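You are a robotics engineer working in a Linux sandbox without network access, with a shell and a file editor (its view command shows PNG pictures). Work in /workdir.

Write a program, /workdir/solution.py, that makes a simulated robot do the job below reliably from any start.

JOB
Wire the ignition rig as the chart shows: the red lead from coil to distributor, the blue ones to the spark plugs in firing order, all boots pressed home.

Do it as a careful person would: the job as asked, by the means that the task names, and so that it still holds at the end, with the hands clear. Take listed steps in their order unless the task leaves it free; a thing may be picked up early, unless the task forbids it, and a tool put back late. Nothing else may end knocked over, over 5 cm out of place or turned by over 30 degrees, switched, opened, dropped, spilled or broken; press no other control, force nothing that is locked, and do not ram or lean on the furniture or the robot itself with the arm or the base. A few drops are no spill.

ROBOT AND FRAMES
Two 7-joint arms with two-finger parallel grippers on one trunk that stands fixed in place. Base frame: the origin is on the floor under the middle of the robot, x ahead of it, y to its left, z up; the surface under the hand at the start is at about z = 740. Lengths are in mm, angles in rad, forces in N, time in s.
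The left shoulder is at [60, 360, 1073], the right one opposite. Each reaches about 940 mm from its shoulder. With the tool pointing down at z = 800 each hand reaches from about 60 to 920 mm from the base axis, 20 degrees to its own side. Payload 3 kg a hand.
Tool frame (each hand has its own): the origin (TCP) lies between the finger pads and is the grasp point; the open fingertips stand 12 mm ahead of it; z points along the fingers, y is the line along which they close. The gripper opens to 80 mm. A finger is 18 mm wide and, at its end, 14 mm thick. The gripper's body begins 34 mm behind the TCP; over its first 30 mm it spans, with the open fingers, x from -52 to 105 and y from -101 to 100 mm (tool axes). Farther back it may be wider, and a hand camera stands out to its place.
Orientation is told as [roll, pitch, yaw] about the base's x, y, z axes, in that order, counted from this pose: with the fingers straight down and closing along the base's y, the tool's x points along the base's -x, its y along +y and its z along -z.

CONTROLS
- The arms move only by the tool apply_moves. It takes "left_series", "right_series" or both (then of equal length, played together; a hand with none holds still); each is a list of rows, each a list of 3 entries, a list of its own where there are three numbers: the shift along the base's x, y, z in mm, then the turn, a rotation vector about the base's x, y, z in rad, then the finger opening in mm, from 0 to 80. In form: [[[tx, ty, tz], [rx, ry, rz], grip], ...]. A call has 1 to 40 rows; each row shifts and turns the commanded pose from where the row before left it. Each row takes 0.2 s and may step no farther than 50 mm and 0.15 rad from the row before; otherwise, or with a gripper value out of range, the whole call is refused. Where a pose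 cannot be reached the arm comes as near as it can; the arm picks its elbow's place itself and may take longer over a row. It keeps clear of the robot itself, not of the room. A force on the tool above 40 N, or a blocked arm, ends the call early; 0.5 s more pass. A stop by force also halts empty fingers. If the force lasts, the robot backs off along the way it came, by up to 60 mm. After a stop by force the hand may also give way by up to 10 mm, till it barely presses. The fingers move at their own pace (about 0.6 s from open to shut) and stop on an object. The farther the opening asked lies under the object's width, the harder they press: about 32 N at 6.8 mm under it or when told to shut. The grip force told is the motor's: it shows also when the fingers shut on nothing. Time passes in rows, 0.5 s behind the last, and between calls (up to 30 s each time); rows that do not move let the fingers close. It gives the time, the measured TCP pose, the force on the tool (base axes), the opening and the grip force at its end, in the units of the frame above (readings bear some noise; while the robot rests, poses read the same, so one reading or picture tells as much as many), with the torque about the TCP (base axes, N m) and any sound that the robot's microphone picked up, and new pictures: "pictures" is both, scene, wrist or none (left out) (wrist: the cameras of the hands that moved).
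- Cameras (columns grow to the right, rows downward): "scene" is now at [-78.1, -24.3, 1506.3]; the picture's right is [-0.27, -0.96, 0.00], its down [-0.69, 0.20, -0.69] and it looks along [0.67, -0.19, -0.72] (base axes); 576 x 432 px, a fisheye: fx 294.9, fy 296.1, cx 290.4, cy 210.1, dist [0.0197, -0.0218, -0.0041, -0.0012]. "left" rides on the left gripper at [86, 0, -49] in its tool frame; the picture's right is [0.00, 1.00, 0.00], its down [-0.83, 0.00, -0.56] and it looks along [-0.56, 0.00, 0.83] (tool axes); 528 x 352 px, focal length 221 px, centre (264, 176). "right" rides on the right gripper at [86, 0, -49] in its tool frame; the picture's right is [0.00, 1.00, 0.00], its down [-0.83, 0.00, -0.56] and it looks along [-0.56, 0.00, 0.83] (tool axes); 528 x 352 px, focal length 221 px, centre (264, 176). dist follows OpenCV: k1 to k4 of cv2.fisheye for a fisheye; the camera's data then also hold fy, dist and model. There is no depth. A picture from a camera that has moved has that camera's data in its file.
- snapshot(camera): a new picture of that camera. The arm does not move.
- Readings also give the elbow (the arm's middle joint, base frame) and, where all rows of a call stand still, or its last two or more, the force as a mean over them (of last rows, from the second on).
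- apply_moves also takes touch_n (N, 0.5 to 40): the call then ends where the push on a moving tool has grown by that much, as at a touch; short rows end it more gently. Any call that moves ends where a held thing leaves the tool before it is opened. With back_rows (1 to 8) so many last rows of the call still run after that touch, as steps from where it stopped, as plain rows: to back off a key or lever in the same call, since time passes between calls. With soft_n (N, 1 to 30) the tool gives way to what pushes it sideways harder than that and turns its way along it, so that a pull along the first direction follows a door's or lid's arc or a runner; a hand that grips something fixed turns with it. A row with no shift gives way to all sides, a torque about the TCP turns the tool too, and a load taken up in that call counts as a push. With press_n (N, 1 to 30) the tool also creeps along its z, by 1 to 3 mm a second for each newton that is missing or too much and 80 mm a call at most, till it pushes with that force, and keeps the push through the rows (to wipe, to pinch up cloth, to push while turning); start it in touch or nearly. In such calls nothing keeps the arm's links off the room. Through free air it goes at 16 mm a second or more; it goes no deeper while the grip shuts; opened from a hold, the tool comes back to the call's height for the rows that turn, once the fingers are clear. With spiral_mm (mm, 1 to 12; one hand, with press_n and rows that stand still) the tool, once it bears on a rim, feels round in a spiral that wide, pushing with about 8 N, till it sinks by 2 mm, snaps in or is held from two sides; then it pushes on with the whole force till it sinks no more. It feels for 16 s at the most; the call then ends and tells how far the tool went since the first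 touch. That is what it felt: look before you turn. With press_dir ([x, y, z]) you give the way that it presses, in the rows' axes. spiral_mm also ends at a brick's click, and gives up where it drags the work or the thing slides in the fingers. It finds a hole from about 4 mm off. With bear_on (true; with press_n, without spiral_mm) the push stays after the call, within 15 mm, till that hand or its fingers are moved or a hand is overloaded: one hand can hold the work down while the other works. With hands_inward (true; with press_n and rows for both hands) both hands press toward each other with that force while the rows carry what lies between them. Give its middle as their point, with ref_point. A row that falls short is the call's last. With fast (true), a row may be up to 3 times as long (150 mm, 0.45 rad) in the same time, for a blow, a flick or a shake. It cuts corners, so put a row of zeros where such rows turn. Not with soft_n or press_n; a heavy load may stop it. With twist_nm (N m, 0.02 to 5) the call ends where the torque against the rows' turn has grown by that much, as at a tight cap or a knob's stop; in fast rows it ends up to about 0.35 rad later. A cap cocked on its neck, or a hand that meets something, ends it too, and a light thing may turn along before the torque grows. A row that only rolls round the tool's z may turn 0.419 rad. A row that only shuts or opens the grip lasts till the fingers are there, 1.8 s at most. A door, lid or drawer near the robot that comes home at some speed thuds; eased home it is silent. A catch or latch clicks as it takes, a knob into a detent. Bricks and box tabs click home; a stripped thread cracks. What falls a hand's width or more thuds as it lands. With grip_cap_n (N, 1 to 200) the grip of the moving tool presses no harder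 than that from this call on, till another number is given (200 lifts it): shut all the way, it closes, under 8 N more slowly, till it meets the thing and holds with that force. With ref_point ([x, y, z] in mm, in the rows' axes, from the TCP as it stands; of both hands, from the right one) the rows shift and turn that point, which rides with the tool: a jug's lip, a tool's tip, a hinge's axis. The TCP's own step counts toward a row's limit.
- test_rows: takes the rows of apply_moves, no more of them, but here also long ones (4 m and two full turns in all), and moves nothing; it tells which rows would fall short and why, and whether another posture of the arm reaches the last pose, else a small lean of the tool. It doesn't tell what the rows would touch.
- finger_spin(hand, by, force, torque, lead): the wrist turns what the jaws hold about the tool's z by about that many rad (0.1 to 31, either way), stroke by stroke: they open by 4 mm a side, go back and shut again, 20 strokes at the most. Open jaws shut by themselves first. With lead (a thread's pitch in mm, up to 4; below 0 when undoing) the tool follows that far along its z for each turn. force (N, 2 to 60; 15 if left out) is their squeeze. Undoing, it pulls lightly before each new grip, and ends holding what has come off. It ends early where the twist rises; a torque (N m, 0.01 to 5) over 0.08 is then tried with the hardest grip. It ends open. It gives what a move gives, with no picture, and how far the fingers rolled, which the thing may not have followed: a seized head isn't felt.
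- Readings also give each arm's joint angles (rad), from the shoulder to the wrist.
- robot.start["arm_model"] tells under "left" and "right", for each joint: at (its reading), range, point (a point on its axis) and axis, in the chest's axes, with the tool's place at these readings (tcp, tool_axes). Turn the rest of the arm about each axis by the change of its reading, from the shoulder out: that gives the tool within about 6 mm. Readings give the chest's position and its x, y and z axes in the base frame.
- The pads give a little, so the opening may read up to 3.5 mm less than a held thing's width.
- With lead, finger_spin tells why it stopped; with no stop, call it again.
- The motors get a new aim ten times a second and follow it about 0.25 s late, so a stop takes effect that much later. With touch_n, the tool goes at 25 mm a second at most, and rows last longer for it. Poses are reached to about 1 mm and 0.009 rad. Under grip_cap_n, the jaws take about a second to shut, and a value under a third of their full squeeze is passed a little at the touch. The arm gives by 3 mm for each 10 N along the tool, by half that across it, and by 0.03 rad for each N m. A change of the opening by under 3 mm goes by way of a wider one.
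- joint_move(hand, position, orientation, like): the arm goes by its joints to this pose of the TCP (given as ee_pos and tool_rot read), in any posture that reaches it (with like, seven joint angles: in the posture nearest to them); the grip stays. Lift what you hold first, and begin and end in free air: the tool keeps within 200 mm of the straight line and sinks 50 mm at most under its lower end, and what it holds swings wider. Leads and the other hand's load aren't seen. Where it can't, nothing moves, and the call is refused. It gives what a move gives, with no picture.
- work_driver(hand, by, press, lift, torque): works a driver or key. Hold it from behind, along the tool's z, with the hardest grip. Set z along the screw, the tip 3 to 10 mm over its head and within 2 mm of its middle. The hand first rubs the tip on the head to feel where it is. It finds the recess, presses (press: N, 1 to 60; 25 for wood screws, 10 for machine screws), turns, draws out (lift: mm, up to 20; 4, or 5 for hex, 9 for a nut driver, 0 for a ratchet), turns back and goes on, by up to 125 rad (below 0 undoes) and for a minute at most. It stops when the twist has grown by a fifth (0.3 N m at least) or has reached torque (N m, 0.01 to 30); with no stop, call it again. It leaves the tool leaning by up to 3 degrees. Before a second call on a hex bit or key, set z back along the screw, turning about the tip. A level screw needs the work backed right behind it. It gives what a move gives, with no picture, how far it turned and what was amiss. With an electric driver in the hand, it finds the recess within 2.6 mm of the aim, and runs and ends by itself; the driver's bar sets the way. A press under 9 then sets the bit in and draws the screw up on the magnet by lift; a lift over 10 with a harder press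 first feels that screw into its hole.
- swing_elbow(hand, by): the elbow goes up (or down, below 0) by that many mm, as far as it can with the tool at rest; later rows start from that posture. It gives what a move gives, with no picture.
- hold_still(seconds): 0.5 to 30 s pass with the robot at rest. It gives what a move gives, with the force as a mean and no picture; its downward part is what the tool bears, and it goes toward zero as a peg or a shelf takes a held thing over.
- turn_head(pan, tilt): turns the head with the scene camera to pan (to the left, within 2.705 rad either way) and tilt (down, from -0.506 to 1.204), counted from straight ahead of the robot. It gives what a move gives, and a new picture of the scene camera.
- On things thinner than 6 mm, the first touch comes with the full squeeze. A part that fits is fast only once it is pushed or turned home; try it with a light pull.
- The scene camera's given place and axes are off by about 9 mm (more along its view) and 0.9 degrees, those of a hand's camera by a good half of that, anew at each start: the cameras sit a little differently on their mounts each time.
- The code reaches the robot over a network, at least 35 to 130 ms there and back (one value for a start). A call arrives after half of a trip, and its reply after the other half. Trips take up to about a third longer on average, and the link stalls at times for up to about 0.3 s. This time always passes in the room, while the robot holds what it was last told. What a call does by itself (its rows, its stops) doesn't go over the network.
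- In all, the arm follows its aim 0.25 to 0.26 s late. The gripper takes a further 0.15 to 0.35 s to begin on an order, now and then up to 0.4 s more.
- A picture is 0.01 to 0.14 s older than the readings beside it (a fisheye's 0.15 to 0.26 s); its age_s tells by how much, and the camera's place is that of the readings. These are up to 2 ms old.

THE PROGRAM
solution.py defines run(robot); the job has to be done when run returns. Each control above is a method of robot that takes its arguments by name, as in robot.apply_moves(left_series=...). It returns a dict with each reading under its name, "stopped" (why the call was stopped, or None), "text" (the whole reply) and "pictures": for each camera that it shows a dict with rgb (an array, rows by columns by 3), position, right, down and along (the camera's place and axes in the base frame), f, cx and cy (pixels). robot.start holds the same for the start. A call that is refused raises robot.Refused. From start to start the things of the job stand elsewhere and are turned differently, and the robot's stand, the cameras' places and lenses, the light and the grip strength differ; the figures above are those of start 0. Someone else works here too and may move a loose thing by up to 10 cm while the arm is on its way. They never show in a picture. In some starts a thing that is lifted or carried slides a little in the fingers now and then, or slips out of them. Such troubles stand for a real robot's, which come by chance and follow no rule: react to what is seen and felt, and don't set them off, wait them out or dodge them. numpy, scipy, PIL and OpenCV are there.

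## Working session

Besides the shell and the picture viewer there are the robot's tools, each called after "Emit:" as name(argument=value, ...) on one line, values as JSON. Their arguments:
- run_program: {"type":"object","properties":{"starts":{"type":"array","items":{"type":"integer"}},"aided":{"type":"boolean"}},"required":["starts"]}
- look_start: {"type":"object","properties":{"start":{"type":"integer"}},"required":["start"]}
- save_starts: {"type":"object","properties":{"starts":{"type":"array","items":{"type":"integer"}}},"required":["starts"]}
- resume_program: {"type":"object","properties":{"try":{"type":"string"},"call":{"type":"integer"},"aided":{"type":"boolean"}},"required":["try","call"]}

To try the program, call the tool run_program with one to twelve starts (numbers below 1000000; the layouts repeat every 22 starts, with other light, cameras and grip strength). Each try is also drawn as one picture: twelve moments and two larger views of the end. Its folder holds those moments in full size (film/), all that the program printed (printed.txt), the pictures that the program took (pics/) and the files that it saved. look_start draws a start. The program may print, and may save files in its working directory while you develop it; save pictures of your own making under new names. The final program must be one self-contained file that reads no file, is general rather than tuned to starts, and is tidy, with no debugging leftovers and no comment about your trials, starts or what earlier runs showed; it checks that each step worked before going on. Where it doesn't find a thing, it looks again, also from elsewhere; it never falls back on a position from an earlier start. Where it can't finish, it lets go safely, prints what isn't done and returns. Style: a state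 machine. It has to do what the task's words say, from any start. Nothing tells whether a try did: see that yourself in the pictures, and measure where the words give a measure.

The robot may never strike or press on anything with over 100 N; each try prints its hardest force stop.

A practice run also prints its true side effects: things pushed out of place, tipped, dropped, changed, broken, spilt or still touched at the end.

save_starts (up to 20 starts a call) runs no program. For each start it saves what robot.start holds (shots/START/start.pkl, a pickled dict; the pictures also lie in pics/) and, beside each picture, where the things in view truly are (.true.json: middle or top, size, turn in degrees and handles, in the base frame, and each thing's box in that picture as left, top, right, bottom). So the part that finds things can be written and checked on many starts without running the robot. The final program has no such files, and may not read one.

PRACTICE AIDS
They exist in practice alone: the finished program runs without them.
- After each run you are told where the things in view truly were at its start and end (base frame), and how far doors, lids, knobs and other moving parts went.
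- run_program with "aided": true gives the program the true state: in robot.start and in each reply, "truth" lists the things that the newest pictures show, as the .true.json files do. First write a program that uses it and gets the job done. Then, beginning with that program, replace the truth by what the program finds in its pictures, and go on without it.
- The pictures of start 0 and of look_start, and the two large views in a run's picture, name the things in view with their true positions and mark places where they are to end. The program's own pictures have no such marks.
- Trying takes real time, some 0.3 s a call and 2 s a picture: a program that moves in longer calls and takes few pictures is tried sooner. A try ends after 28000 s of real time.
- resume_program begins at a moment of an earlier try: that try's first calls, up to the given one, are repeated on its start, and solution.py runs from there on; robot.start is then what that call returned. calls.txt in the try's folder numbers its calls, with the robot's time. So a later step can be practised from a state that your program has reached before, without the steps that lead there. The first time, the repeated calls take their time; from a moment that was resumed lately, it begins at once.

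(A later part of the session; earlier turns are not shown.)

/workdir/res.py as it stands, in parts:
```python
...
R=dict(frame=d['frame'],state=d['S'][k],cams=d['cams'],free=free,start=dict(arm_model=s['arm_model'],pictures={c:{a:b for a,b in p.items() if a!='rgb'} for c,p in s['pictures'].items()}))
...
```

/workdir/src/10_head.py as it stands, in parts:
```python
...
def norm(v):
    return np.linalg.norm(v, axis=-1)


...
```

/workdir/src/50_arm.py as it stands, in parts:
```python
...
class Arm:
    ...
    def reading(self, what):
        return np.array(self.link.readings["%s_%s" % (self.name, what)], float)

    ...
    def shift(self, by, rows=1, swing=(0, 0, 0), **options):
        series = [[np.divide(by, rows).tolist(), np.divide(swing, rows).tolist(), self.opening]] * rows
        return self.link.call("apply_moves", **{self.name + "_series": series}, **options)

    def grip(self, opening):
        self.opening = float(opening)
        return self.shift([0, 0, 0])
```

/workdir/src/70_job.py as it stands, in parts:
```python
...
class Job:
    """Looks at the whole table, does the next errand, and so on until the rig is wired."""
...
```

View /workdir/runs/036_start96/m.png

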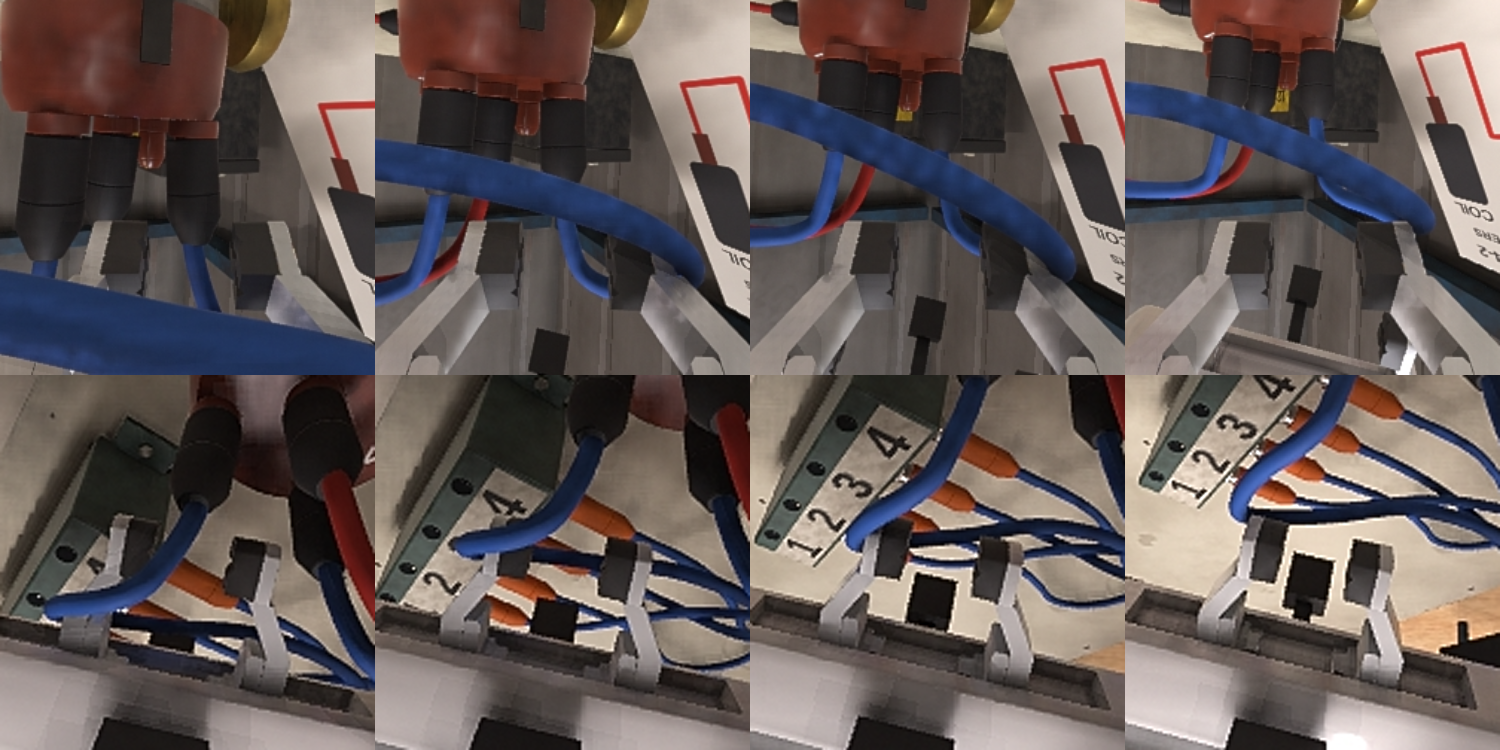

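```bash
cd /workdir && wc -l src/*.py && cat src/50_arm.py
```

```text
  112 src/10_head.py
   81 src/20_kin.py
  217 src/30_things.py
  131 src/40_view.py
  222 src/45_scene.py
  249 src/50_arm.py
  271 src/60_errands.py
  343 src/70_job.py
 1626 total


# ---------------------------------------------------------------- the arms

class Link:
    """The robot and its newest readings."""

    def __init__(self, robot):
        self.robot, self.readings = robot, robot.start

    def call(self, control, **arguments):
        try:
            reply = getattr(self.robot, control)(**arguments)
        except self.robot.Refused as refusal:
            raise Refusal("%s was refused: %s" % (control, refusal))
        if control != "snapshot":
            self.readings = reply
        return reply


def easiest_route(layers, costs):
    """One posture from each layer, each close to the one before, at the least cost; None where there is no such."""
    total, links = costs[0], []
    for before, layer, own in zip(layers, layers[1:], costs[1:]):
        step = cdist(layer, before)
        totals = total + np.where(step < 0.9, 6 * step ** 2, np.inf)
        total = own + totals.min(1)
        links.append(totals.argmin(1))
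        if np.isinf(total).all():
            return None
    picks = [total.argmin()]
    for link in reversed(links):
        picks.insert(0, link[picks[0]])
    return np.array([layer[i] for layer, i in zip(layers, picks)])


class Arm:
    """Plans and makes the moves of one arm."""

    FLIP = np.diag([-1.0, 1.0, -1.0])
    MARKS = np.array([[0, 0, 0], [0, 100, -40], [0, -100, -40], [90, 0, -50]])
    REST = np.array([-0.1, -1.1, 0.0, 2.85, 0.0, 1.2, -1.6])

    def __init__(self, link, name):
        self.link, self.name, self.side = link, name, SIDE[name]
        start = link.robot.start
        chest = Pose(np.array(start["chest position"]), np.array(start["chest axes"]).T)
        self.joints = Kinematics(start["arm_model"][name], chest)
        self.camera = Camera(start["pictures"][name], self.pose)
        self.opening, self.rest, self.random = 80.0, self.REST.copy(), np.random.default_rng(0)

    def reading(self, what):
        return np.array(self.link.readings["%s_%s" % (self.name, what)], float)

    @property
    def pose(self):
        return Pose(self.reading("ee_pos"), Rotation.from_euler("xyz", self.reading("tool_rot")).as_matrix() @ self.FLIP)

    @property
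    def q(self):
        return self.reading("joint angles")

    @property
    def width(self):
        return float(self.reading("width"))

    @property
    def tug(self):
        """The force on the hand, but for an upward push."""
        return norm(np.minimum(self.reading("force"), [np.inf, np.inf, 0]))

    def balls(self):
        """This arm as an obstacle to the other one."""
        links = self.joints.forward(self.q[None])[2]
        return np.vstack([balls(links, LINK_RADIUS + 20), balls(self.pose.world(HAND_BALLS[:, :3]), HAND_BALLS[:, 3] + 20)])

    def picture(self):
        rgb = self.link.call("snapshot", camera=self.name)["pictures"][self.name]["rgb"]
        return View(self.camera, self.pose, self.width, rgb)

    # -- planning

    def choices(self, pose, width, obstacles):
        """The postures that reach a pose within its slack without touching anything, and what each costs."""
        found, costs = [np.zeros((0, 7))], [np.zeros(0)]
        steps = int(pose.slack / 0.22)
        for pitch in 0.22 * np.arange(-steps, steps + 1):
            pitched = Pose(pose.p, pose.R @ turn([0, pitch, 0]))
            gap = obstacles.hand_gap(pitched, width)
            q = self.joints.postures(pitched) if gap > 0 else []
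            if len(q):
                room = obstacles.gap(self.joints.forward(q)[2]).min(1) - LINK_RADIUS
                cost = self.joints.strain(q) + 3 * pitch ** 2 + 0.05 * (max(25 - gap, 0) + np.maximum(60 - room, 0))
                if obstacles.soft and steps:
                    cost += 0.1 * max(15 - obstacles.soft.hand_gap(pitched, width), 0)
                found.append(q[room > 12])
                costs.append(cost[room > 12])
        return np.vstack(found), np.concatenate(costs)

    def plan(self, legs, width, obstacles, from_here=True):
        """The easiest postures along legs (lists of poses), one array a leg, or None where there are none."""
        starts = [self.pose if from_here else legs[0][0]] + [leg[-1] for leg in legs]
        layers = [(-1, self.q[None], np.zeros(1))] if from_here else []
        for number, leg in enumerate(legs):
            for pose in subdivide([starts[number]] + leg):
                layers.append((number, *self.choices(pose, width, obstacles)))
                if not len(layers[-1][1]):
                    return None
        for pauses in (1, 4):  # with pauses, the elbow has time to swing round
            numbers, postures, costs = zip(*(layer for layer in layers for _ in range(pauses)))
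            route = easiest_route(postures, costs)
            if route is not None:
                return [route[np.equal(numbers, number)] for number in range(len(legs))]
        return None

    def marks(self, q):
        p, R, _ = self.joints.forward(q)
        return p[:, None] + self.MARKS @ R.transpose(0, 2, 1)

    # -- moving

    def place(self, pose, like=None):
        """Goes to a pose by the joints or, where that is refused and the pose is near, along a straight line."""
        before = self.tug
        try:
            reply = self.link.call("joint_move", hand=self.name, position=pose.p.tolist(),
                                   orientation=Rotation.from_matrix(pose.R @ self.FLIP).as_euler("xyz").tolist(),
                                   like=(self.q if like is None else like).tolist())
        except Refusal:
            if np.greater(self.pose.gap(pose), (60, 0.5)).any():
                raise
            reply = self.shift(pose.p - self.pose.p, 6, rotvec(pose.R @ self.pose.R.T))
            if not reply["stopped"] and self.pose.gap(pose)[0] > 6:
                raise
        if reply["stopped"] or self.tug > max(before + 1, 6):
            raise Snag(reply["stopped"] or "the %s hand is caught on something" % self.name)

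    def follow(self, route, obstacles, stride=700):
        """Goes through planned postures, leaving out those that an even joint move passes closely enough."""
        route = np.vstack([self.q, route])
        poses = [self.joints.pose(q) for q in route]
        allowed = np.clip([obstacles.hand_gap(pose, self.width) / 2 for pose in poses], 4, 25)
        i = 0
        while i < len(route) - 1:
            j = i + 1
            while (j < len(route) - 1 and norm(poses[j + 1].p - poses[i].p) < stride
                   and self.passes(route[i:j + 2], allowed[i:j + 2])):
                j += 1
            try:
                self.place(poses[j], route[j])
                i = j
            except Refusal:
                if j == i + 1:
                    raise
                stride = 0

    def retrace(self, route, obstacles):
        """Goes back to the beginning of a route that it has followed part of the way."""
        nearest = norm(route - self.q).argmin()
        self.follow(route[max(nearest - 1, 0)::-1], obstacles)

    def passes(self, route, allowed):
        even = self.marks(np.linspace(route[0], route[-1], 12 * len(route)))
        return (norm(even[:, None] - self.marks(route)).max(2).min(0) < allowed).all()

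    def bowed_way(self, goal, sizes, obstacles):
        """The stops on the shortest free one of many joint paths, bowed by these amounts; none where none is free."""
        start, count = self.q, len(sizes)
        stops = int(np.abs(goal - start).max() / 1.2) + 1
        share = np.linspace(0, 1, 8 * stops + 1)[:, None]
        bows = self.random.normal(size=(count, 1, 7)) * sizes[:, None, None]
        paths = start + share * (goal - start) + 4 * share * (1 - share) * bows
        p, R, links = self.joints.forward(paths.reshape(-1, 7))
        points = np.concatenate([links, p[:, None] + HAND_BALLS[:, :3] @ R.transpose(0, 2, 1)], 1)
        radii = np.r_[[LINK_RADIUS] * links.shape[1], HAND_BALLS[:, 3]]
        room = (np.minimum(obstacles.gap(points), points[..., 2] - CLEAR + 100) - radii).min(1).reshape(count, -1)
        free = (room.min(1) > min(room[0, 0], room[0, -1], 35) - 10) & (self.joints.leeway(paths[:, 1:]).min((1, 2)) > 0)
        length = norm(np.diff(p.reshape(count, -1, 3), axis=1)).sum(1) + 200 * norm(bows[:, 0])
        stride = 4 if sizes.any() else 8
        return list(paths[np.where(free, length, np.inf).argmin(), stride::stride]) if free.any() else []

    def swing_to(self, goal, obstacles):
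        """Changes posture high over the table: evenly or, where that way is blocked or refused, along a bow."""
        if np.abs(goal - self.q).max() < 0.06:
            return
        for sizes in (np.zeros(1), np.linspace(0, 0.8, 600), np.linspace(0.4, 0.8, 600)):
            way = self.bowed_way(goal, sizes, obstacles)
            with suppress(Refusal):
                for q in way:
                    self.place(self.joints.pose(q), q)
                if way:
                    return
        raise Setback("the %s arm finds no free way to change its posture" % self.name)

    def look(self, eye, target, obstacles, roll=0.0):
        """Takes a picture of the target from a place high over the table."""
        best = (np.inf, None)
        for swivel in (0, 0.5, -0.5, 1.0, -1.0, 1.5, -1.5):
            pose = self.camera.aimed(eye, target, level(swivel - self.side * (np.pi / 2 + roll)))
            q, cost = self.choices(pose, self.width, obstacles)
            if len(q):
                cost = cost + swivel ** 2 + 0.1 * ((q - self.q) ** 2).sum(1)
                best = min(best, (cost.min(), q[cost.argmin()]), key=lambda option: option[0])
        if best[1] is None:
            raise Setback("the %s camera cannot get to %s" % (self.name, np.round(eye)))
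        self.swing_to(best[1], obstacles)
        return self.picture()

    def way_out(self, away, obstacles):
        """Postures that lead up from the table: first as near to `away` as is free of leads, then straight up."""
        pose, ways = self.pose, []
        for by in [away, 60 * UP] + [30 * UP + reach * level(angle) for reach in (70, 140) for angle in np.arange(8) * np.pi / 4]:
            way = [pose.shifted(by, 0.25), pose.shifted(by).at_height(CLEAR - 50, 0.7)]
            soft = obstacles.soft or obstacles
            crowding = sum(max(3 - soft.hand_gap(step, self.width), 0) for step in subdivide([pose] + way, 20))
            ways.append((crowding + norm(by - away) / 3, way))
        for _, way in sorted(ways, key=lambda option: option[0]):
            routes = self.plan([way], self.width, obstacles)
            if routes:
                return np.vstack([self.q, routes[0]])
        return None

    def withdraw(self, away, obstacles):
        """Backs away, rises clear of the table and goes to rest. Where a lead hooks it, it goes back and round it."""
        if self.tug > 4:
            self.grip(max(self.opening, 45))
        for _ in range(4):
            if self.pose.p[2] > CLEAR - 60:
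                break
            route = self.way_out(away, obstacles)
            if route is None:
                self.shift(UP * 70, 10, touch_n=10)
                continue
            try:
                self.follow(route, obstacles, stride=110)
            except Snag:
                away = 140 * unit(across(np.cross(self.reading("wrist_torque"), self.reading("force")), UP)) + 20 * UP
                self.grip(max(self.opening, 30))
                self.retrace(route, obstacles)
        self.grip(80)
        self.swing_to(self.rest, obstacles)

    def shift(self, by, rows=1, swing=(0, 0, 0), **options):
        series = [[np.divide(by, rows).tolist(), np.divide(swing, rows).tolist(), self.opening]] * rows
        return self.link.call("apply_moves", **{self.name + "_series": series}, **options)

    def grip(self, opening):
        self.opening = float(opening)
        return self.shift([0, 0, 0])
```

```bash
cd /workdir && cat src/70_job.py
```

```text
# ---------------------------------------------------------------- the state machine

class State(Enum):
    FIND_RIG = auto()
    SURVEY = auto()
    CHOOSE = auto()
    GRASP = auto()
    CARRY = auto()
    SEAT = auto()
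    RELEASE = auto()
    RECOVER = auto()
    DONE = auto()


class Job:
    """Looks at the whole table, does the next errand, and so on until the rig is wired."""

    MOST_SETBACKS, MOST_ERRANDS = 25, 45
    # Places over the table, in the rig's frame, from which it is surveyed: the usual ones, then two more sets.
    OUTLOOKS = [{"left": [(-30, 70), (-290, 190), (-40, 330), (-290, 450), (-10, 560), (-200, 670)],
                 "right": [(-250, 30), (-30, -70), (-260, -250)]},
                {"left": [(-170, 20), (-20, 200), (-220, 350), (-130, 520)], "right": [(-150, -130), (-40, -340)]},
                {"left": [(-300, 80), (-150, 230), (-20, 450)], "right": [(-90, 60), (-300, -110), (-170, -380)]}]

    def __init__(self, robot):
        self.link = Link(robot)
        self.arms = {name: Arm(self.link, name) for name in SIDE}
        self.head = balls(robot.start["pictures"]["scene"]["position"] + 110 * unit(grid(*[(-1, -0.3, 0.3, 1)] * 3)), 0)
        self.rig = self.scene = self.errand = self.held = None
        self.calibrated = self.puzzled = False
        self.seated, self.leads = set(), []
        self.ajar = {}  # the boots that sit on their posts without being home
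        self.free_ends = {}  # for each post with a half-wired lead, where the other boot was last seen
        self.tried, self.misses, self.furthest = Counter(), [], (-1, 0)
        self.setbacks = self.errands = 0

    def run(self):
        state = State.FIND_RIG
        while state is not State.DONE and self.setbacks < self.MOST_SETBACKS + 3:
            try:
                state = getattr(self, state.name.lower())()
            except Setback as setback:
                print("%s: %s" % (state.name.lower(), setback))
                self.setbacks += 1
                state = State.RECOVER
        undone = ["%s to the %s tower" % pair for pair in WIRING.items() if not (self.seated - set(self.ajar)).issuperset(pair)]
        print("Not done: " + "; ".join(undone) if undone else "All five leads are wired and pressed home.")

    # -- helpers

    def obstacles(self, arm, carried=None):
        parts = [self.head] + [other.balls() for other in self.arms.values() if arm and other is not arm]
        if self.rig is None:
            return Obstacles(parts, Rig.WALL)
        soft = [lead.balls() for lead in self.leads if carried not in (lead.boot, lead.far_boot)]
        return Obstacles(parts + [self.rig.balls], self.rig.frame.p[1] + Rig.WALL, soft)

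    def tour(self, hand, sights):
        """One hand's views for those of the sights (eye, target, roll) that it can get to."""
        arm, views = self.arms[hand], []
        obstacles = self.obstacles(arm)
        for eye, target, roll in sights:
            try:
                views.append(arm.look(np.array(eye, float), np.array(target, float), obstacles, roll))
            except Setback as setback:
                print("view left out: %s" % setback)
        arm.swing_to(arm.rest, obstacles)
        return views

    def doubt(self, boot, far_boot):
        """How badly it fits with what has been done and seen so far that two boots belong to one lead."""
        if far_boot.post:
            return -100 if boot.post == PARTNER[far_boot.post] else 100 if boot.post else 10
        if boot.post in self.free_ends:
            slid = (far_boot.middle - self.free_ends[boot.post]) @ self.rig.frame.R
            return 20 * np.tanh((norm(np.minimum(slid, 2.5 * slid)) / 120) ** 2) - 15  # a lead springs one way only
        return 100 if boot is far_boot else 0

    def make_out_leads(self, guess):
        """The leads in the newest survey; with `guess`, also those of which one boot is hidden."""
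        scene, rig, leads = self.scene, self.rig, []
        self.ajar = {boot.post: boot for boot in map(scene.ajar, rig.posts.values()) if boot}
        seated = [rig.posts[name].seated() for name in sorted(self.seated - set(self.ajar))] + list(self.ajar.values())
        found = scene.loose_boots(rig, seated)
        for colour, count in (("red", 1), ("blue", 4)):
            mine = [boot for boot in seated if (boot.post in ("coil", "centre")) == (colour == "red")]
            boots = [boot for boot, cable in found if cable == colour]
            boots = [boot for boot in mine if len(boots + mine) <= 2 * count or scene.cable_at(boot)[1] > 0.25] + boots
            near = [boot for boot in boots if (boot.mould is ORANGE if colour == "blue" else boot.post != "centre")]
            far = [boot for boot in boots if boot.mould is BLACK and boot.post != "coil"]
            pairs = sorted(scene.pair_up(colour, near, far, rig.floor, self.doubt), key=lambda pair: pair[1])
            sure = [lead for lead, cost in pairs[:count] if cost < (45 if guess else 22)]
            for boot in boots if guess else ():
                ends = [end for lead in sure for end in (lead.boot, lead.far_boot)]
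                lone = all(norm(boot.middle - end.middle) > (1 if end.seen else 40) for end in ends)
                if lone and len(sure) < count and boot.post not in Rig.TOWERS:
                    sure.append(scene.follow(colour, boot, rig.floor, sure))
            leads += sure
        return leads

    def options(self):
        """The errands that would get on with the job, in groups, each group with a cost of its own."""
        errands = Errands(self.rig, self.leads, self.obstacles(None), self.misses)
        groups = [(-30, errands.anew(end)) for lead in self.leads for end in (lead, lead.reversed()) if end.boot.post in self.ajar]
        name = next((name for name in ("coil", "centre", "plug 2", "plug 4", "plug 3", "plug 1", *WIRING.values())
                     if name not in self.seated), None)
        if name in WIRING:
            groups += self.options_for_loose_leads(errands, name)
        for lead in self.leads:
            x, y, z = self.rig.frame.local(lead.far_boot.middle)
            if lead.far_boot.post and not lead.boot.post:
                groups.append((0, errands.back_to_plug(lead)))
            elif lead.boot.post and not lead.far_boot.post and (lead.far_boot.seen or z < 80):
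                if WIRING[lead.boot.post] == name:
                    groups += [(0, errands.to_tower(lead.reversed(), name)), (13, errands.to_free_spot(lead.reversed()))]
                elif name in Rig.PLUGS and x > -190 and y > 90:  # it has sprung back in front of the plugs
                    groups.append((-5, errands.to_free_spot(lead.reversed())))
        return groups

    def options_for_loose_leads(self, errands, name):
        """Clears the ground in front of the plugs, but for one lead that can be taken first, and then plugs a lead in."""
        loose = [lead.reversed() if lead.colour == "red" and lead.curl > 0 else lead for lead in self.leads if not lead.posts]
        blue = sorted((lead for lead in loose if lead.colour == "blue"), key=lambda lead: lead.boot.middle[1])
        intrusion = {lead: max(errands.intrusion(lead.balls()[:, :3]), 0) for lead in blue}
        in_the_way = [lead for lead in blue if intrusion[lead]]
        self.note_progress(len(in_the_way))
        first = [lead for lead in in_the_way if lead.tidy and self.rig.frame.local(lead.boot.middle)[1] > 130
                 and errands.crowding(Hold.on_boot(lead, BOOT_GRIPS[0])) < 3][:1]
        hindrance = min(sum(intrusion[lead] for lead in blue if lead not in first) / 2, 30)
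        to_clear = in_the_way if hindrance else []
        groups = [(0.5 * rank + 1.5 * lead.tidy, lead, errands.to_side(lead)) for rank, lead in enumerate(to_clear)]
        groups += [(4, lead, errands.to_side(lead, "make room"))
                   for lead in blue if to_clear and not intrusion[lead] and errands.sprawls(lead)]
        if len(to_clear) == 1 and to_clear[0].curl > 0 and not to_clear[0].crossed:
            groups.append((0, to_clear[0], errands.turn_over(to_clear[0])))
        ready = [lead for lead in loose if lead not in blue] if name == "coil" else first or blue
        for rank, lead in enumerate(ready):
            cost = 0.5 * rank + hindrance
            groups.append((cost + 6, lead, errands.to_side(lead)))
            if lead.curl < 0:
                groups.append((cost + 15 * lead.crossed, lead, errands.to_plug(lead, name)))
            elif not lead.crossed:
                groups.append((cost + 2, lead, errands.turn_over(lead)))
        burden = {lead: {other: lies_on(other.balls(), lead.balls()) for other in loose if other is not lead} for lead in loose}
        groups += [(5, other, errands.to_side(other)) for lead in to_clear + ready
                   for other, sure in burden[lead].items() if sure > 0.4 and other not in to_clear]
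        return [(cost + 7 * max(burden[lead].values(), default=0), group) for cost, lead, group in groups]

    def note_progress(self, in_the_way):
        """Kinds of errand that were tried cost more, until the job has got further than ever."""
        if (len(self.seated), -in_the_way) > self.furthest:
            self.furthest = len(self.seated), -in_the_way
            self.tried.clear()

    def check_grip(self, arm):
        hold = self.errand.hold
        size = 2 * (CABLE_RADIUS if hold.back else hold.lead.boot.mould.radius)
        if not size - 2.5 < arm.width < size + 2.5:
            raise Setback("the fingers stand %.1f mm apart, not %.0f" % (arm.width, size))

    def let_go(self, arm):
        """Opens a hand and draws it out from under the leads that may lie over it."""
        pose, shut = arm.pose, arm.opening == 0
        if shut:
            arm.grip(max(arm.width + 7, 21))
            arm.shift(-25 * pose.R[:, 2], 3)
        away = 35 * UP - 95 * across(pose.R[:, 2], UP)
        if self.rig and norm(pose.p - self.rig.posts["centre"].tip) < 90:
            away += 0.7 * (10 - self.rig.frame.local(pose.p)[0]) * self.rig.ahead
        elif shut:
            arm.grip(45)  # a bent lead may jam between half-open fingers
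        arm.withdraw(away, self.obstacles(arm))

    # -- states

    def find_rig(self):
        self.rig = None
        for arm in sorted(self.arms.values(), key=lambda arm: -arm.side * arm.pose.p[1]):
            arm.swing_to(arm.rest, self.obstacles(arm))
        y = (-110, 60, -280)[self.setbacks % 3]
        views = [view for hand, side in SIDE.items() for view in self.tour(
            hand, [((560, y + side * aside, TABLE + 430), (660, y, TABLE + 50), 0) for aside in (170, 30)])]
        place, clear = Scene(views).distributor()
        if clear < 0.4:
            raise Setback("the distributor is not in sight")
        self.rig = Rig(Pose(place, np.eye(3)))
        self.arms["right"].rest[0] = Arm.REST[0] - 0.55 * ramp(-place[1], 40, 210)  # room for the left arm
        sights = [((-10, 10, 290), (0, 0), 1.6), ((-70, 30, 290), (-60, 40), 1.2), ((0, 80, 290), (0, 0), 0.6),
                  ((-20, 20, 290), (-70, 10), 0), ((-50, 40, 300), (0, 0), -0.9), ((-90, 40, 470), (0, -30), 0),
                  ((-40, 130, 450), (-80, -20), 0.9)]
        for hand, side in SIDE.items():
            views += self.tour(hand, [(place + np.multiply(eye, (1, side, 1)), place + (x, side * y, Rig.TOWER_HEIGHT), roll)
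                                      for eye, (x, y), roll in sights])
        for arm in self.arms.values():
            arm.camera.balance(views, place + grid(range(-330, -60, 10), range(-400, 500, 10), [0]))
        corners = place + grid((-40, 40), (-40, 40), [Rig.TOWER_HEIGHT])
        frame, misfit = calibrate([view for view in views if sample(view.unhidden, view.pixels(corners)).all()],
                                  self.rig.frame)
        if misfit > 0.8:
            raise Setback("the towers do not show clearly")
        self.rig, self.calibrated = Rig(frame), True
        return State.SURVEY

    def survey(self):
        """Finds the leads. Where one is missing, or the last survey led nowhere, it also looks from other places."""
        views, world = [], self.rig.frame.world
        for outlooks in self.OUTLOOKS:
            first = outlooks is self.OUTLOOKS[0]
            for hand, places in outlooks.items():
                near_only = not views and self.seated.issuperset(Rig.PLUGS)
                sights = [([x, y, 420], [0.3 * x - 105, y - 90 * SIDE[hand], 0]) for x, y in places if y < 400 or not near_only]
                if "centre" in self.seated and first:
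                    sights.insert(0, ([0, 200 * SIDE[hand], 300], [-20, 0, 120]))
                views += self.tour(hand, [(world(eye), world(target), 0) for eye, target in sights])
            self.scene = Scene(views)
            leads = self.make_out_leads(guess=not first)
            if len(leads) == 5 and not (self.puzzled and first):
                self.seated = set().union(*(lead.posts for lead in leads))
                break
        self.leads, self.puzzled = leads, False
        self.free_ends.update({lead.boot.post: lead.far_boot.middle for lead in leads if lead.boot.post and lead.far_boot.seen})
        return State.DONE if len(self.seated) == len(self.rig.posts) and not self.ajar else State.CHOOSE

    def choose(self):
        """Finds the cheapest errand that an arm can do. A group is worked out, and an errand planned, in its turn."""
        if self.errands >= self.MOST_ERRANDS:
            return State.DONE
        obstacles = {hand: self.obstacles(arm) for hand, arm in self.arms.items()}
        count, planned = itertools.count(), Counter()
        queue = sorted((cost, next(count), group) for cost, group in self.options())
        while queue:
            cost, _, entry = heapq.heappop(queue)
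            if not isinstance(entry, Errand):
                for errand in entry:
                    heapq.heappush(queue, (cost + errand.cost + 2.5 * self.tried[errand.kind], next(count), errand))
            elif entry.routes:
                self.errand = entry
                self.tried[entry.kind] += 1
                self.errands += 1
                return State.GRASP
            elif planned[entry.kind, entry.hand, id(entry.hold)] < 4:
                planned[entry.kind, entry.hand, id(entry.hold)] += 1
                arm = self.arms[entry.hand]
                entry.routes = arm.plan(entry.approach() + entry.legs, entry.hold.opening, obstacles[arm.name], from_here=False)
                if entry.routes:
                    cramped = 6 * max(0.3 - arm.joints.leeway(np.vstack(entry.routes)).min(), 0)
                    heapq.heappush(queue, (cost + cramped, next(count), entry))
        self.puzzled = True
        raise Setback("no hand can take the next lead; %d leads are in sight" % len(self.leads))

    def grasp(self):
        arm, hold = self.arms[self.errand.hand], self.errand.hold
        lead, views = hold.lead, []
        obstacles = self.obstacles(arm, lead.boot)
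        self.misses.append(hold.pose.p)
        arm.grip(hold.opening)
        arm.swing_to(self.errand.routes[0][0], obstacles)
        for route in self.errand.routes[:2]:
            arm.follow(route, obstacles)
            views.append(arm.picture())
        pose, boot, self.held = hold.pose, lead.boot, None
        if hold.back:
            self.puzzled = Scene(views[1:]).support(lead.colour, lead.path[norm(lead.path - pose.p) < 30]).mean() < 0.5
        elif not boot.post:
            boot, _ = Scene(self.scene.views + views * 2).fit(lead.boot, 2.0)
            self.puzzled = Scene(views[1:]).contrast(boot.mould, boot.mouth[None], boot.axis[None])[0] < 0.25
            pose = Hold.on_boot(replace(lead, boot=boot), hold.grip).pose
        if self.puzzled:
            raise Setback("the lead is no longer where it was")
        arm.place(pose.shifted(hold.side * 20))
        arm.shift(pose.p - arm.pose.p, 8, touch_n=10)
        if norm(pose.p - arm.pose.p) > 8:
            raise Setback("a finger has come down on something")
        arm.grip(0)
        self.check_grip(arm)
        self.misses.pop()
        self.free_ends.pop(lead.far_boot.post, None)
        if not hold.back:
            pose = arm.pose
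            self.held = Boot(boot.mould, pose.local(boot.mouth) * [1, 0, 1], unit(boot.axis @ pose.R * [1, 0, 1]))
        return State.SEAT if boot.post else State.CARRY

    def carry(self):
        arm, hold, (way, *laying) = self.arms[self.errand.hand], self.errand.hold, self.errand.routes[2:]
        obstacles = self.obstacles(arm, hold.lead.boot)
        if arm.shift(UP * 40 + 0.4 * hold.swerve, 4, touch_n=5 + max(arm.reading("force")[2], 0))["stopped"]:
            self.check_grip(arm)
            self.misses += [hold.pose.p] * 2
            raise Snag("the lead does not come up freely")
        arm.follow(way, obstacles, stride=700 if laying else 110 if self.errand.post else 50)
        self.check_grip(arm)
        if laying:
            self.link.call("hold_still", seconds=3.0)  # the hanging lead stops swinging
            arm.follow(laying[0], obstacles, stride=75)
            self.check_grip(arm)
        return State.SEAT if self.errand.post else State.RELEASE

    def seat(self):
        """Presses the boot on till it snaps. The cable may have tilted it in the fingers, so several tilts are tried."""
        arm, post = self.arms[self.errand.hand], self.errand.post
        pinch, planned = self.held.behind_mouth(post.mould.hold), self.errand.legs[-1][-1].R
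        for tilt in (0.05, 0.17, -0.1) if post.name in Rig.TOWERS else (0, -0.1, 0.15):
            tilted = turn([0, tilt * self.errand.hold.grip.facing, 0])
            mouth, R = pinch + tilted @ (self.held.mouth - pinch), planned @ tilted.T
            if self.obstacles(arm).hand_gap(Pose(post.seated().mouth - R @ mouth, R), arm.width) < 2:
                R = planned
            goal = Pose(post.tip - R @ mouth, R)
            arm.place(goal.shifted(-3 * post.axis))
            reply = arm.shift([0, 0, 0], 5, press_n=22, press_dir=post.axis.tolist(), spiral_mm=5)
            if "snap" in str(reply.get("heard")):
                self.seated.add(post.name)
                self.note_progress(0)
                return State.RELEASE
            arm.shift(((goal.p - arm.pose.p) @ post.axis - 10) * post.axis, 5)
            self.check_grip(arm)
        raise Setback("the boot does not go home on the %s" % post.name)

    def release(self):
        self.free_ends.update(self.errand.parking)
        self.let_go(self.arms[self.errand.hand])
        self.errand = None
        return State.SURVEY

    def recover(self):
        """Takes what a hand still holds back the way it came, lays it down and clears the hands."""
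        errand, self.errand = self.errand, None
        if errand:
            arm, hold = self.arms[errand.hand], errand.hold
            if arm.opening == 0 and arm.width > 3 and arm.pose.p[2] > hold.pose.p[2] + 15:
                if norm(arm.pose.p - hold.pose.p) > 60:
                    arm.retrace(np.vstack(errand.routes[2:]), self.obstacles(arm, hold.lead.boot))
                arm.place(hold.pose.shifted(UP * 8))
        for arm in self.arms.values():
            self.let_go(arm)
        if self.setbacks >= self.MOST_SETBACKS:
            return State.DONE
        return State.SURVEY if self.calibrated else State.FIND_RIG


def run(robot):
    Job(robot).run()
```

```bash
cd /workdir && cat pre5.txt; cat res.py; cat mk.sh; cat dev_hook.py
```

```text
Job.run=lambda J:None
def PRE(J):
    a=J.arms[HAND];a.opening=0
    a.grip(25);P=a.pose;z=P.R[:,2];o=[]
    for i in range(3): a.shift(-25/3*z,1);o.append(a.reading('force'))
    for away,n in eval(AWAY):
      for i in range(n):
        a.shift(away/n,1);o.append(a.reading('force'))
    print(np.array(o).T)
    print(norm(np.array(o)).round(1))
HAND='left'
from lib import *
import os
run,k=sys.argv[1],int(sys.argv[2]);d=log(run);s=d['start']
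free={l.boot.post:l.far_boot.middle for l in d['L'].get(k-1,[]) if l.boot.post and l.far_boot.seen}
R=dict(frame=d['frame'],state=d['S'][k],cams=d['cams'],free=free,start=dict(arm_model=s['arm_model'],pictures={c:{a:b for a,b in p.items() if a!='rgb'} for c,p in s['pictures'].items()}))
os.system('sh mk.sh');open('solution.py','a').write('RESUME=%r\n%s\n'%(pickle.dumps(R),'\n'.join(sys.argv[3:])))
print('call',d['S'][k][1])
cat src/*.py dev_hook.py > solution.py; [ -n "$1" ] && echo "$1" >> solution.py; python3 -m py_compile solution.py


# ---- practice instrumentation
import pickle,time
np.set_printoptions(precision=1,suppress=True,linewidth=200)
def run(robot):
    global print
    lines=[];say=print;print=lambda *a:lines.append(' '.join(map(str,a)))
    Job.MOST_SETBACKS,Job.MOST_ERRANDS=LIMITS
    if RESUME:
        for k_,v_ in pickle.loads(RESUME)['start'].items(): robot.start[k_]=v_
    J=Job(robot);out=[];ev=[];tag=['find_rig'];T=[None];n=[0];t0=time.time()
    rel=lambda p:(np.array(p)-J.rig.frame.p).round().astype(int).tolist()
    def true_near(p,col):
        c=[t for t in T[0] or [] if col in t['name'] and 'boot' in t['name']]
        return min(c,key=lambda t:norm(np.array(t['centre'])-p)) if c else None
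    call=Link.call
    def call2(self,control,**k):
        n[0]+=1
        try: r=call(self,control,**k)
        except Setback:
            if 'like' in k: print('     #%d refused'%n[0],J.arms[k['hand']].q.round(2).tolist(),np.round(k['like'],2).tolist(),np.round(k['position']))
            raise
        if 'press_n' in k and 'snap' not in str(r.get('heard')): print('     #%d spiral'%n[0],[l for l in r['text'].split('\n') if 'went' in l or 'stopped' in l])
        if control=='snapshot': T[0]=r.get('truth')
        if r.get('heard') not in (None,'','snap') or r.get('stopped') and 'press_n' not in k: print('     #%d %s heard=%s stopped=%s'%(n[0],control,r.get('heard'),str(r.get('stopped'))[:70] if 'press_n' not in k else ''))
        for h in SIDE:
            if control!='snapshot' and norm(np.array(r[h+'_force']))>5: print('     #%d force'%n[0],h,r[h+'_force'],rel(r[h+'_ee_pos']) if J.rig else '')
        return r
    Link.call=call2
    pic=Arm.picture
    def pic2(self):
        v=pic(self);out.append((tag[0],self.name,v.tool.p,v.tool.R,v.width,cv2.imencode('.png',v.rgb)[1],T[0]));return v
    Arm.picture=pic2
    def inhand(label):
        e=J.errand;a=J.arms[e.hand];tag[0]='%s%d'%(label,J.errands);a.picture()
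        if J.held:
            ev.append((label,len(out)-1,J.held.mould.colour,J.held.mouth,J.held.axis))
            t=true_near(a.pose.p,J.held.mould.colour)
            if t and (norm(a.pose.local(t['centre'])-J.held.middle)>3 or abs(t['tilt']-np.degrees(np.arccos(abs(a.pose.R@J.held.axis)[2])))>9): print('    %s w %.1f true-held %s tilt %d vs %.0f'%(label,a.width,a.pose.local(t['centre'])-J.held.middle,t['tilt'],np.degrees(np.arccos(abs(a.pose.R@J.held.axis)[2]))))
    def wrap(name):
        f=getattr(Job,name)
        def g(self):
            tag[0]='%s%d'%(name,self.errands);c=time.process_time();k=len(out)
            if name=='survey': ev.append(('state',n[0],set(self.seated),{},self.errands))
            at=n[0];r=f(self);c=time.process_time()-c
            if name=='find_rig': print('rig',self.rig.frame.p,np.degrees(rotvec(self.rig.frame.R)[2]).round(2))
            if name=='survey':
                print('  S%d #%d t%.0f views %d cpu %.0f'%(self.errands,at,self.link.readings['time_s'],len(out)-k,c),' | '.join(l.colour[0]+' '+'-'.join(b.post or '?'*(not b.seen)+'%d,%d,%d@%.0f'%(*rel(b.middle),np.degrees(np.arctan2(b.axis[1],b.axis[0]))) for b in (l.boot,l.far_boot))+('' if l.posts else 'X'*int(l.crossed))+'RL'[int(l.curl>0)] for l in self.leads if len(l.posts)<2))
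                ev.append(('leads',self.errands,[(l.colour,l.path,[(b.mould.colour,b.mouth,b.axis,b.post) for b in(l.boot,l.far_boot)]) for l in self.leads]))
                TT=[t for o in out[k:] for t in o[6] or [] if 'boot' in t['name']]
                off={n_:min(norm(np.array(t['centre'])-self.rig.posts[n_].seated().middle) for t in TT) for n_ in self.seated} if TT else {}
                if any(v>2 for v in off.values()): print('    OFF',{a:round(float(v),1) for a,v in off.items() if v>2})
                if self.ajar: print('    AJAR',{a:np.round(self.scene.shortfall(self.rig.posts[a]),2).tolist() for a in self.ajar})
                if STOP(self): return State.DONE
            if name=='choose' and r is State.GRASP:
                e=self.errand;print('E%d %s %s %s grip %.2f back %d cost %.1f from %s to %s cpu %.0f'%(self.errands,e.kind,e.post.name if e.post else '',e.hand,e.hold.grip.lean*e.hold.grip.facing,e.hold.back,e.cost,rel(e.hold.pose.p),rel(e.legs[-1][-1].p),c))
            if name=='grasp' and T[0]: inhand('gripped')
            if name=='carry' and T[0]: inhand('carried')
            return r
        setattr(Job,name,g)
    for s in State:
        if s is not State.DONE: wrap(s.name.lower())
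    try:
        if RESUME:
            R=pickle.loads(RESUME);J.rig=Rig(Pose(*R['frame']));J.calibrated=True;_,n[0],J.seated,J.last_seen,J.errands=R['state']
            for h,a in J.arms.items(): a.camera.mount=Pose(*R['cams'][h][:2]);a.camera.white=R['cams'][h][2];a.opening=50.
            Job.find_rig=lambda self:State.SURVEY
            J.free_ends=R['free'];J.arms['right'].rest[0]=Arm.REST[0]-0.55*ramp(-J.rig.frame.p[1],40,210)
            PRE(J)
        J.run()
    finally:
        print('sim %.0f real %.0f cpu %.0f setbacks %d errands %d'%(J.link.readings['time_s'],time.time()-t0,time.process_time(),J.setbacks,J.errands))
        open('log.txt','w').write('\n'.join(lines)+'\n');say('\n'.join(l[:100] for l in lines[-2:]))
        if J.rig: pickle.dump(dict(views=out,ev=ev,frame=(J.rig.frame.p,J.rig.frame.R),start=dict(robot.start),cams={h:(a.camera.mount.p,a.camera.mount.R,a.camera.white) for h,a in J.arms.items()}),open('log.pkl','wb'))
RESUME=None
PRE=lambda J:None
LIMITS=8,23
STOP=lambda J:False
```

```bash
cd /workdir && cat > pre6.txt <<'E'
Job.run=lambda J:None
def PRE(J):
    a=J.arms[HAND];a.opening=0
    a.grip(25);P=a.pose;z=P.R[:,2];o=[]
    print(P.p,P.R.T.round(2).tolist())
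    for step in eval(AWAY):
      if np.isscalar(step):
        a.grip(step);o.append(a.reading('force'));print('grip',step,a.width,len(o)-1);continue
      away,n=step
      for i in range(n):
        a.shift(away/n,1);o.append(a.reading('force'))
    print(np.array(o).T)
    print(norm(np.array(o)).round(1))
HAND='left'
E
export OMP_NUM_THREADS=1; python res.py 029_start96 11 "$(cat pre6.txt)" "AWAY='[(-35*z,4),14,(-90*z,9),(60*UP,4)]'"
```

```text
call 680
```

Emit:
resume_program(try="029_start96", call=725)

```text
start 96: the program ran to its end; ended at 1178 s after 19 calls; force stops 0; side effects: none; picture: runs/037_start96/film.png
truly, at the start (base frame, mm): blue ignition lead middle [608.0, 83.0, 744.0]; black tower boot middle [738.0, 126.0, 749.0], turned -58.0 degrees; orange plug boot middle [697.0, 178.0, 748.0], turned -58.0 degrees; blue ignition lead middle [420.0, -117.0, 744.0]; black tower boot middle [557.0, -143.0, 749.0], turned -87.0 degrees; orange plug boot middle [539.0, -54.0, 753.0], turned -76.0 degrees; blue ignition lead middle [520.0, -63.0, 746.0]; black tower boot middle [634.0, -136.0, 749.0], turned -110.0 degrees; orange plug boot middle [649.0, -81.0, 748.0], turned -111.0 degrees; blue ignition lead middle [529.0, -206.0, 744.0]; black tower boot middle [650.0, -269.0, 749.0], turned -104.0 degrees; orange plug boot middle [659.0, -204.0, 748.0], turned -104.0 degrees; red ignition lead middle [630.0, -393.0, 744.0]; black tower boot middle [728.0, -484.0, 749.0], turned -119.0 degrees; black tower boot middle [759.0, -426.0, 749.0], turned -119.0 degrees
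truly, at the end (base frame, mm): blue ignition lead middle [643.0, -91.0, 841.0]; black tower boot middle [734.0, -187.0, 860.0], turned -6.0 degrees; orange plug boot middle [710.0, 65.0, 785.0], turned -88.0 degrees; blue ignition lead middle [533.0, 6.0, 755.0]; black tower boot middle [493.0, -163.0, 749.0], turned -178.0 degrees; orange plug boot middle [710.0, 19.0, 785.0], turned -90.0 degrees; blue ignition lead middle [530.0, -87.0, 757.0]; black tower boot middle [484.0, -256.0, 749.0], turned -178.0 degrees; orange plug boot middle [710.0, -73.0, 785.0], turned -90.0 degrees; blue ignition lead middle [682.0, -111.0, 850.0]; black tower boot middle [779.0, -186.0, 861.0], turned 24.0 degrees; orange plug boot middle [710.0, -27.0, 785.0], turned -90.0 degrees; red ignition lead middle [647.0, -247.0, 864.0]; black tower boot middle [756.0, -210.0, 861.0], turned 180.0 degrees; black tower boot middle [717.0, -330.0, 785.0], turned -91.0 degrees; wiring chart middle [942.0, -53.0, 873.0], turned -93.0 degrees
[2.4 2.3 1.4 2.  2.  2.1 2.  2.5 2.1 3.1 2.9 0.6 0.1 0.9 0.6 1.6 0.8 1.2]
sim 1178 real 24 cpu 0 setbacks 0 errands 11
```

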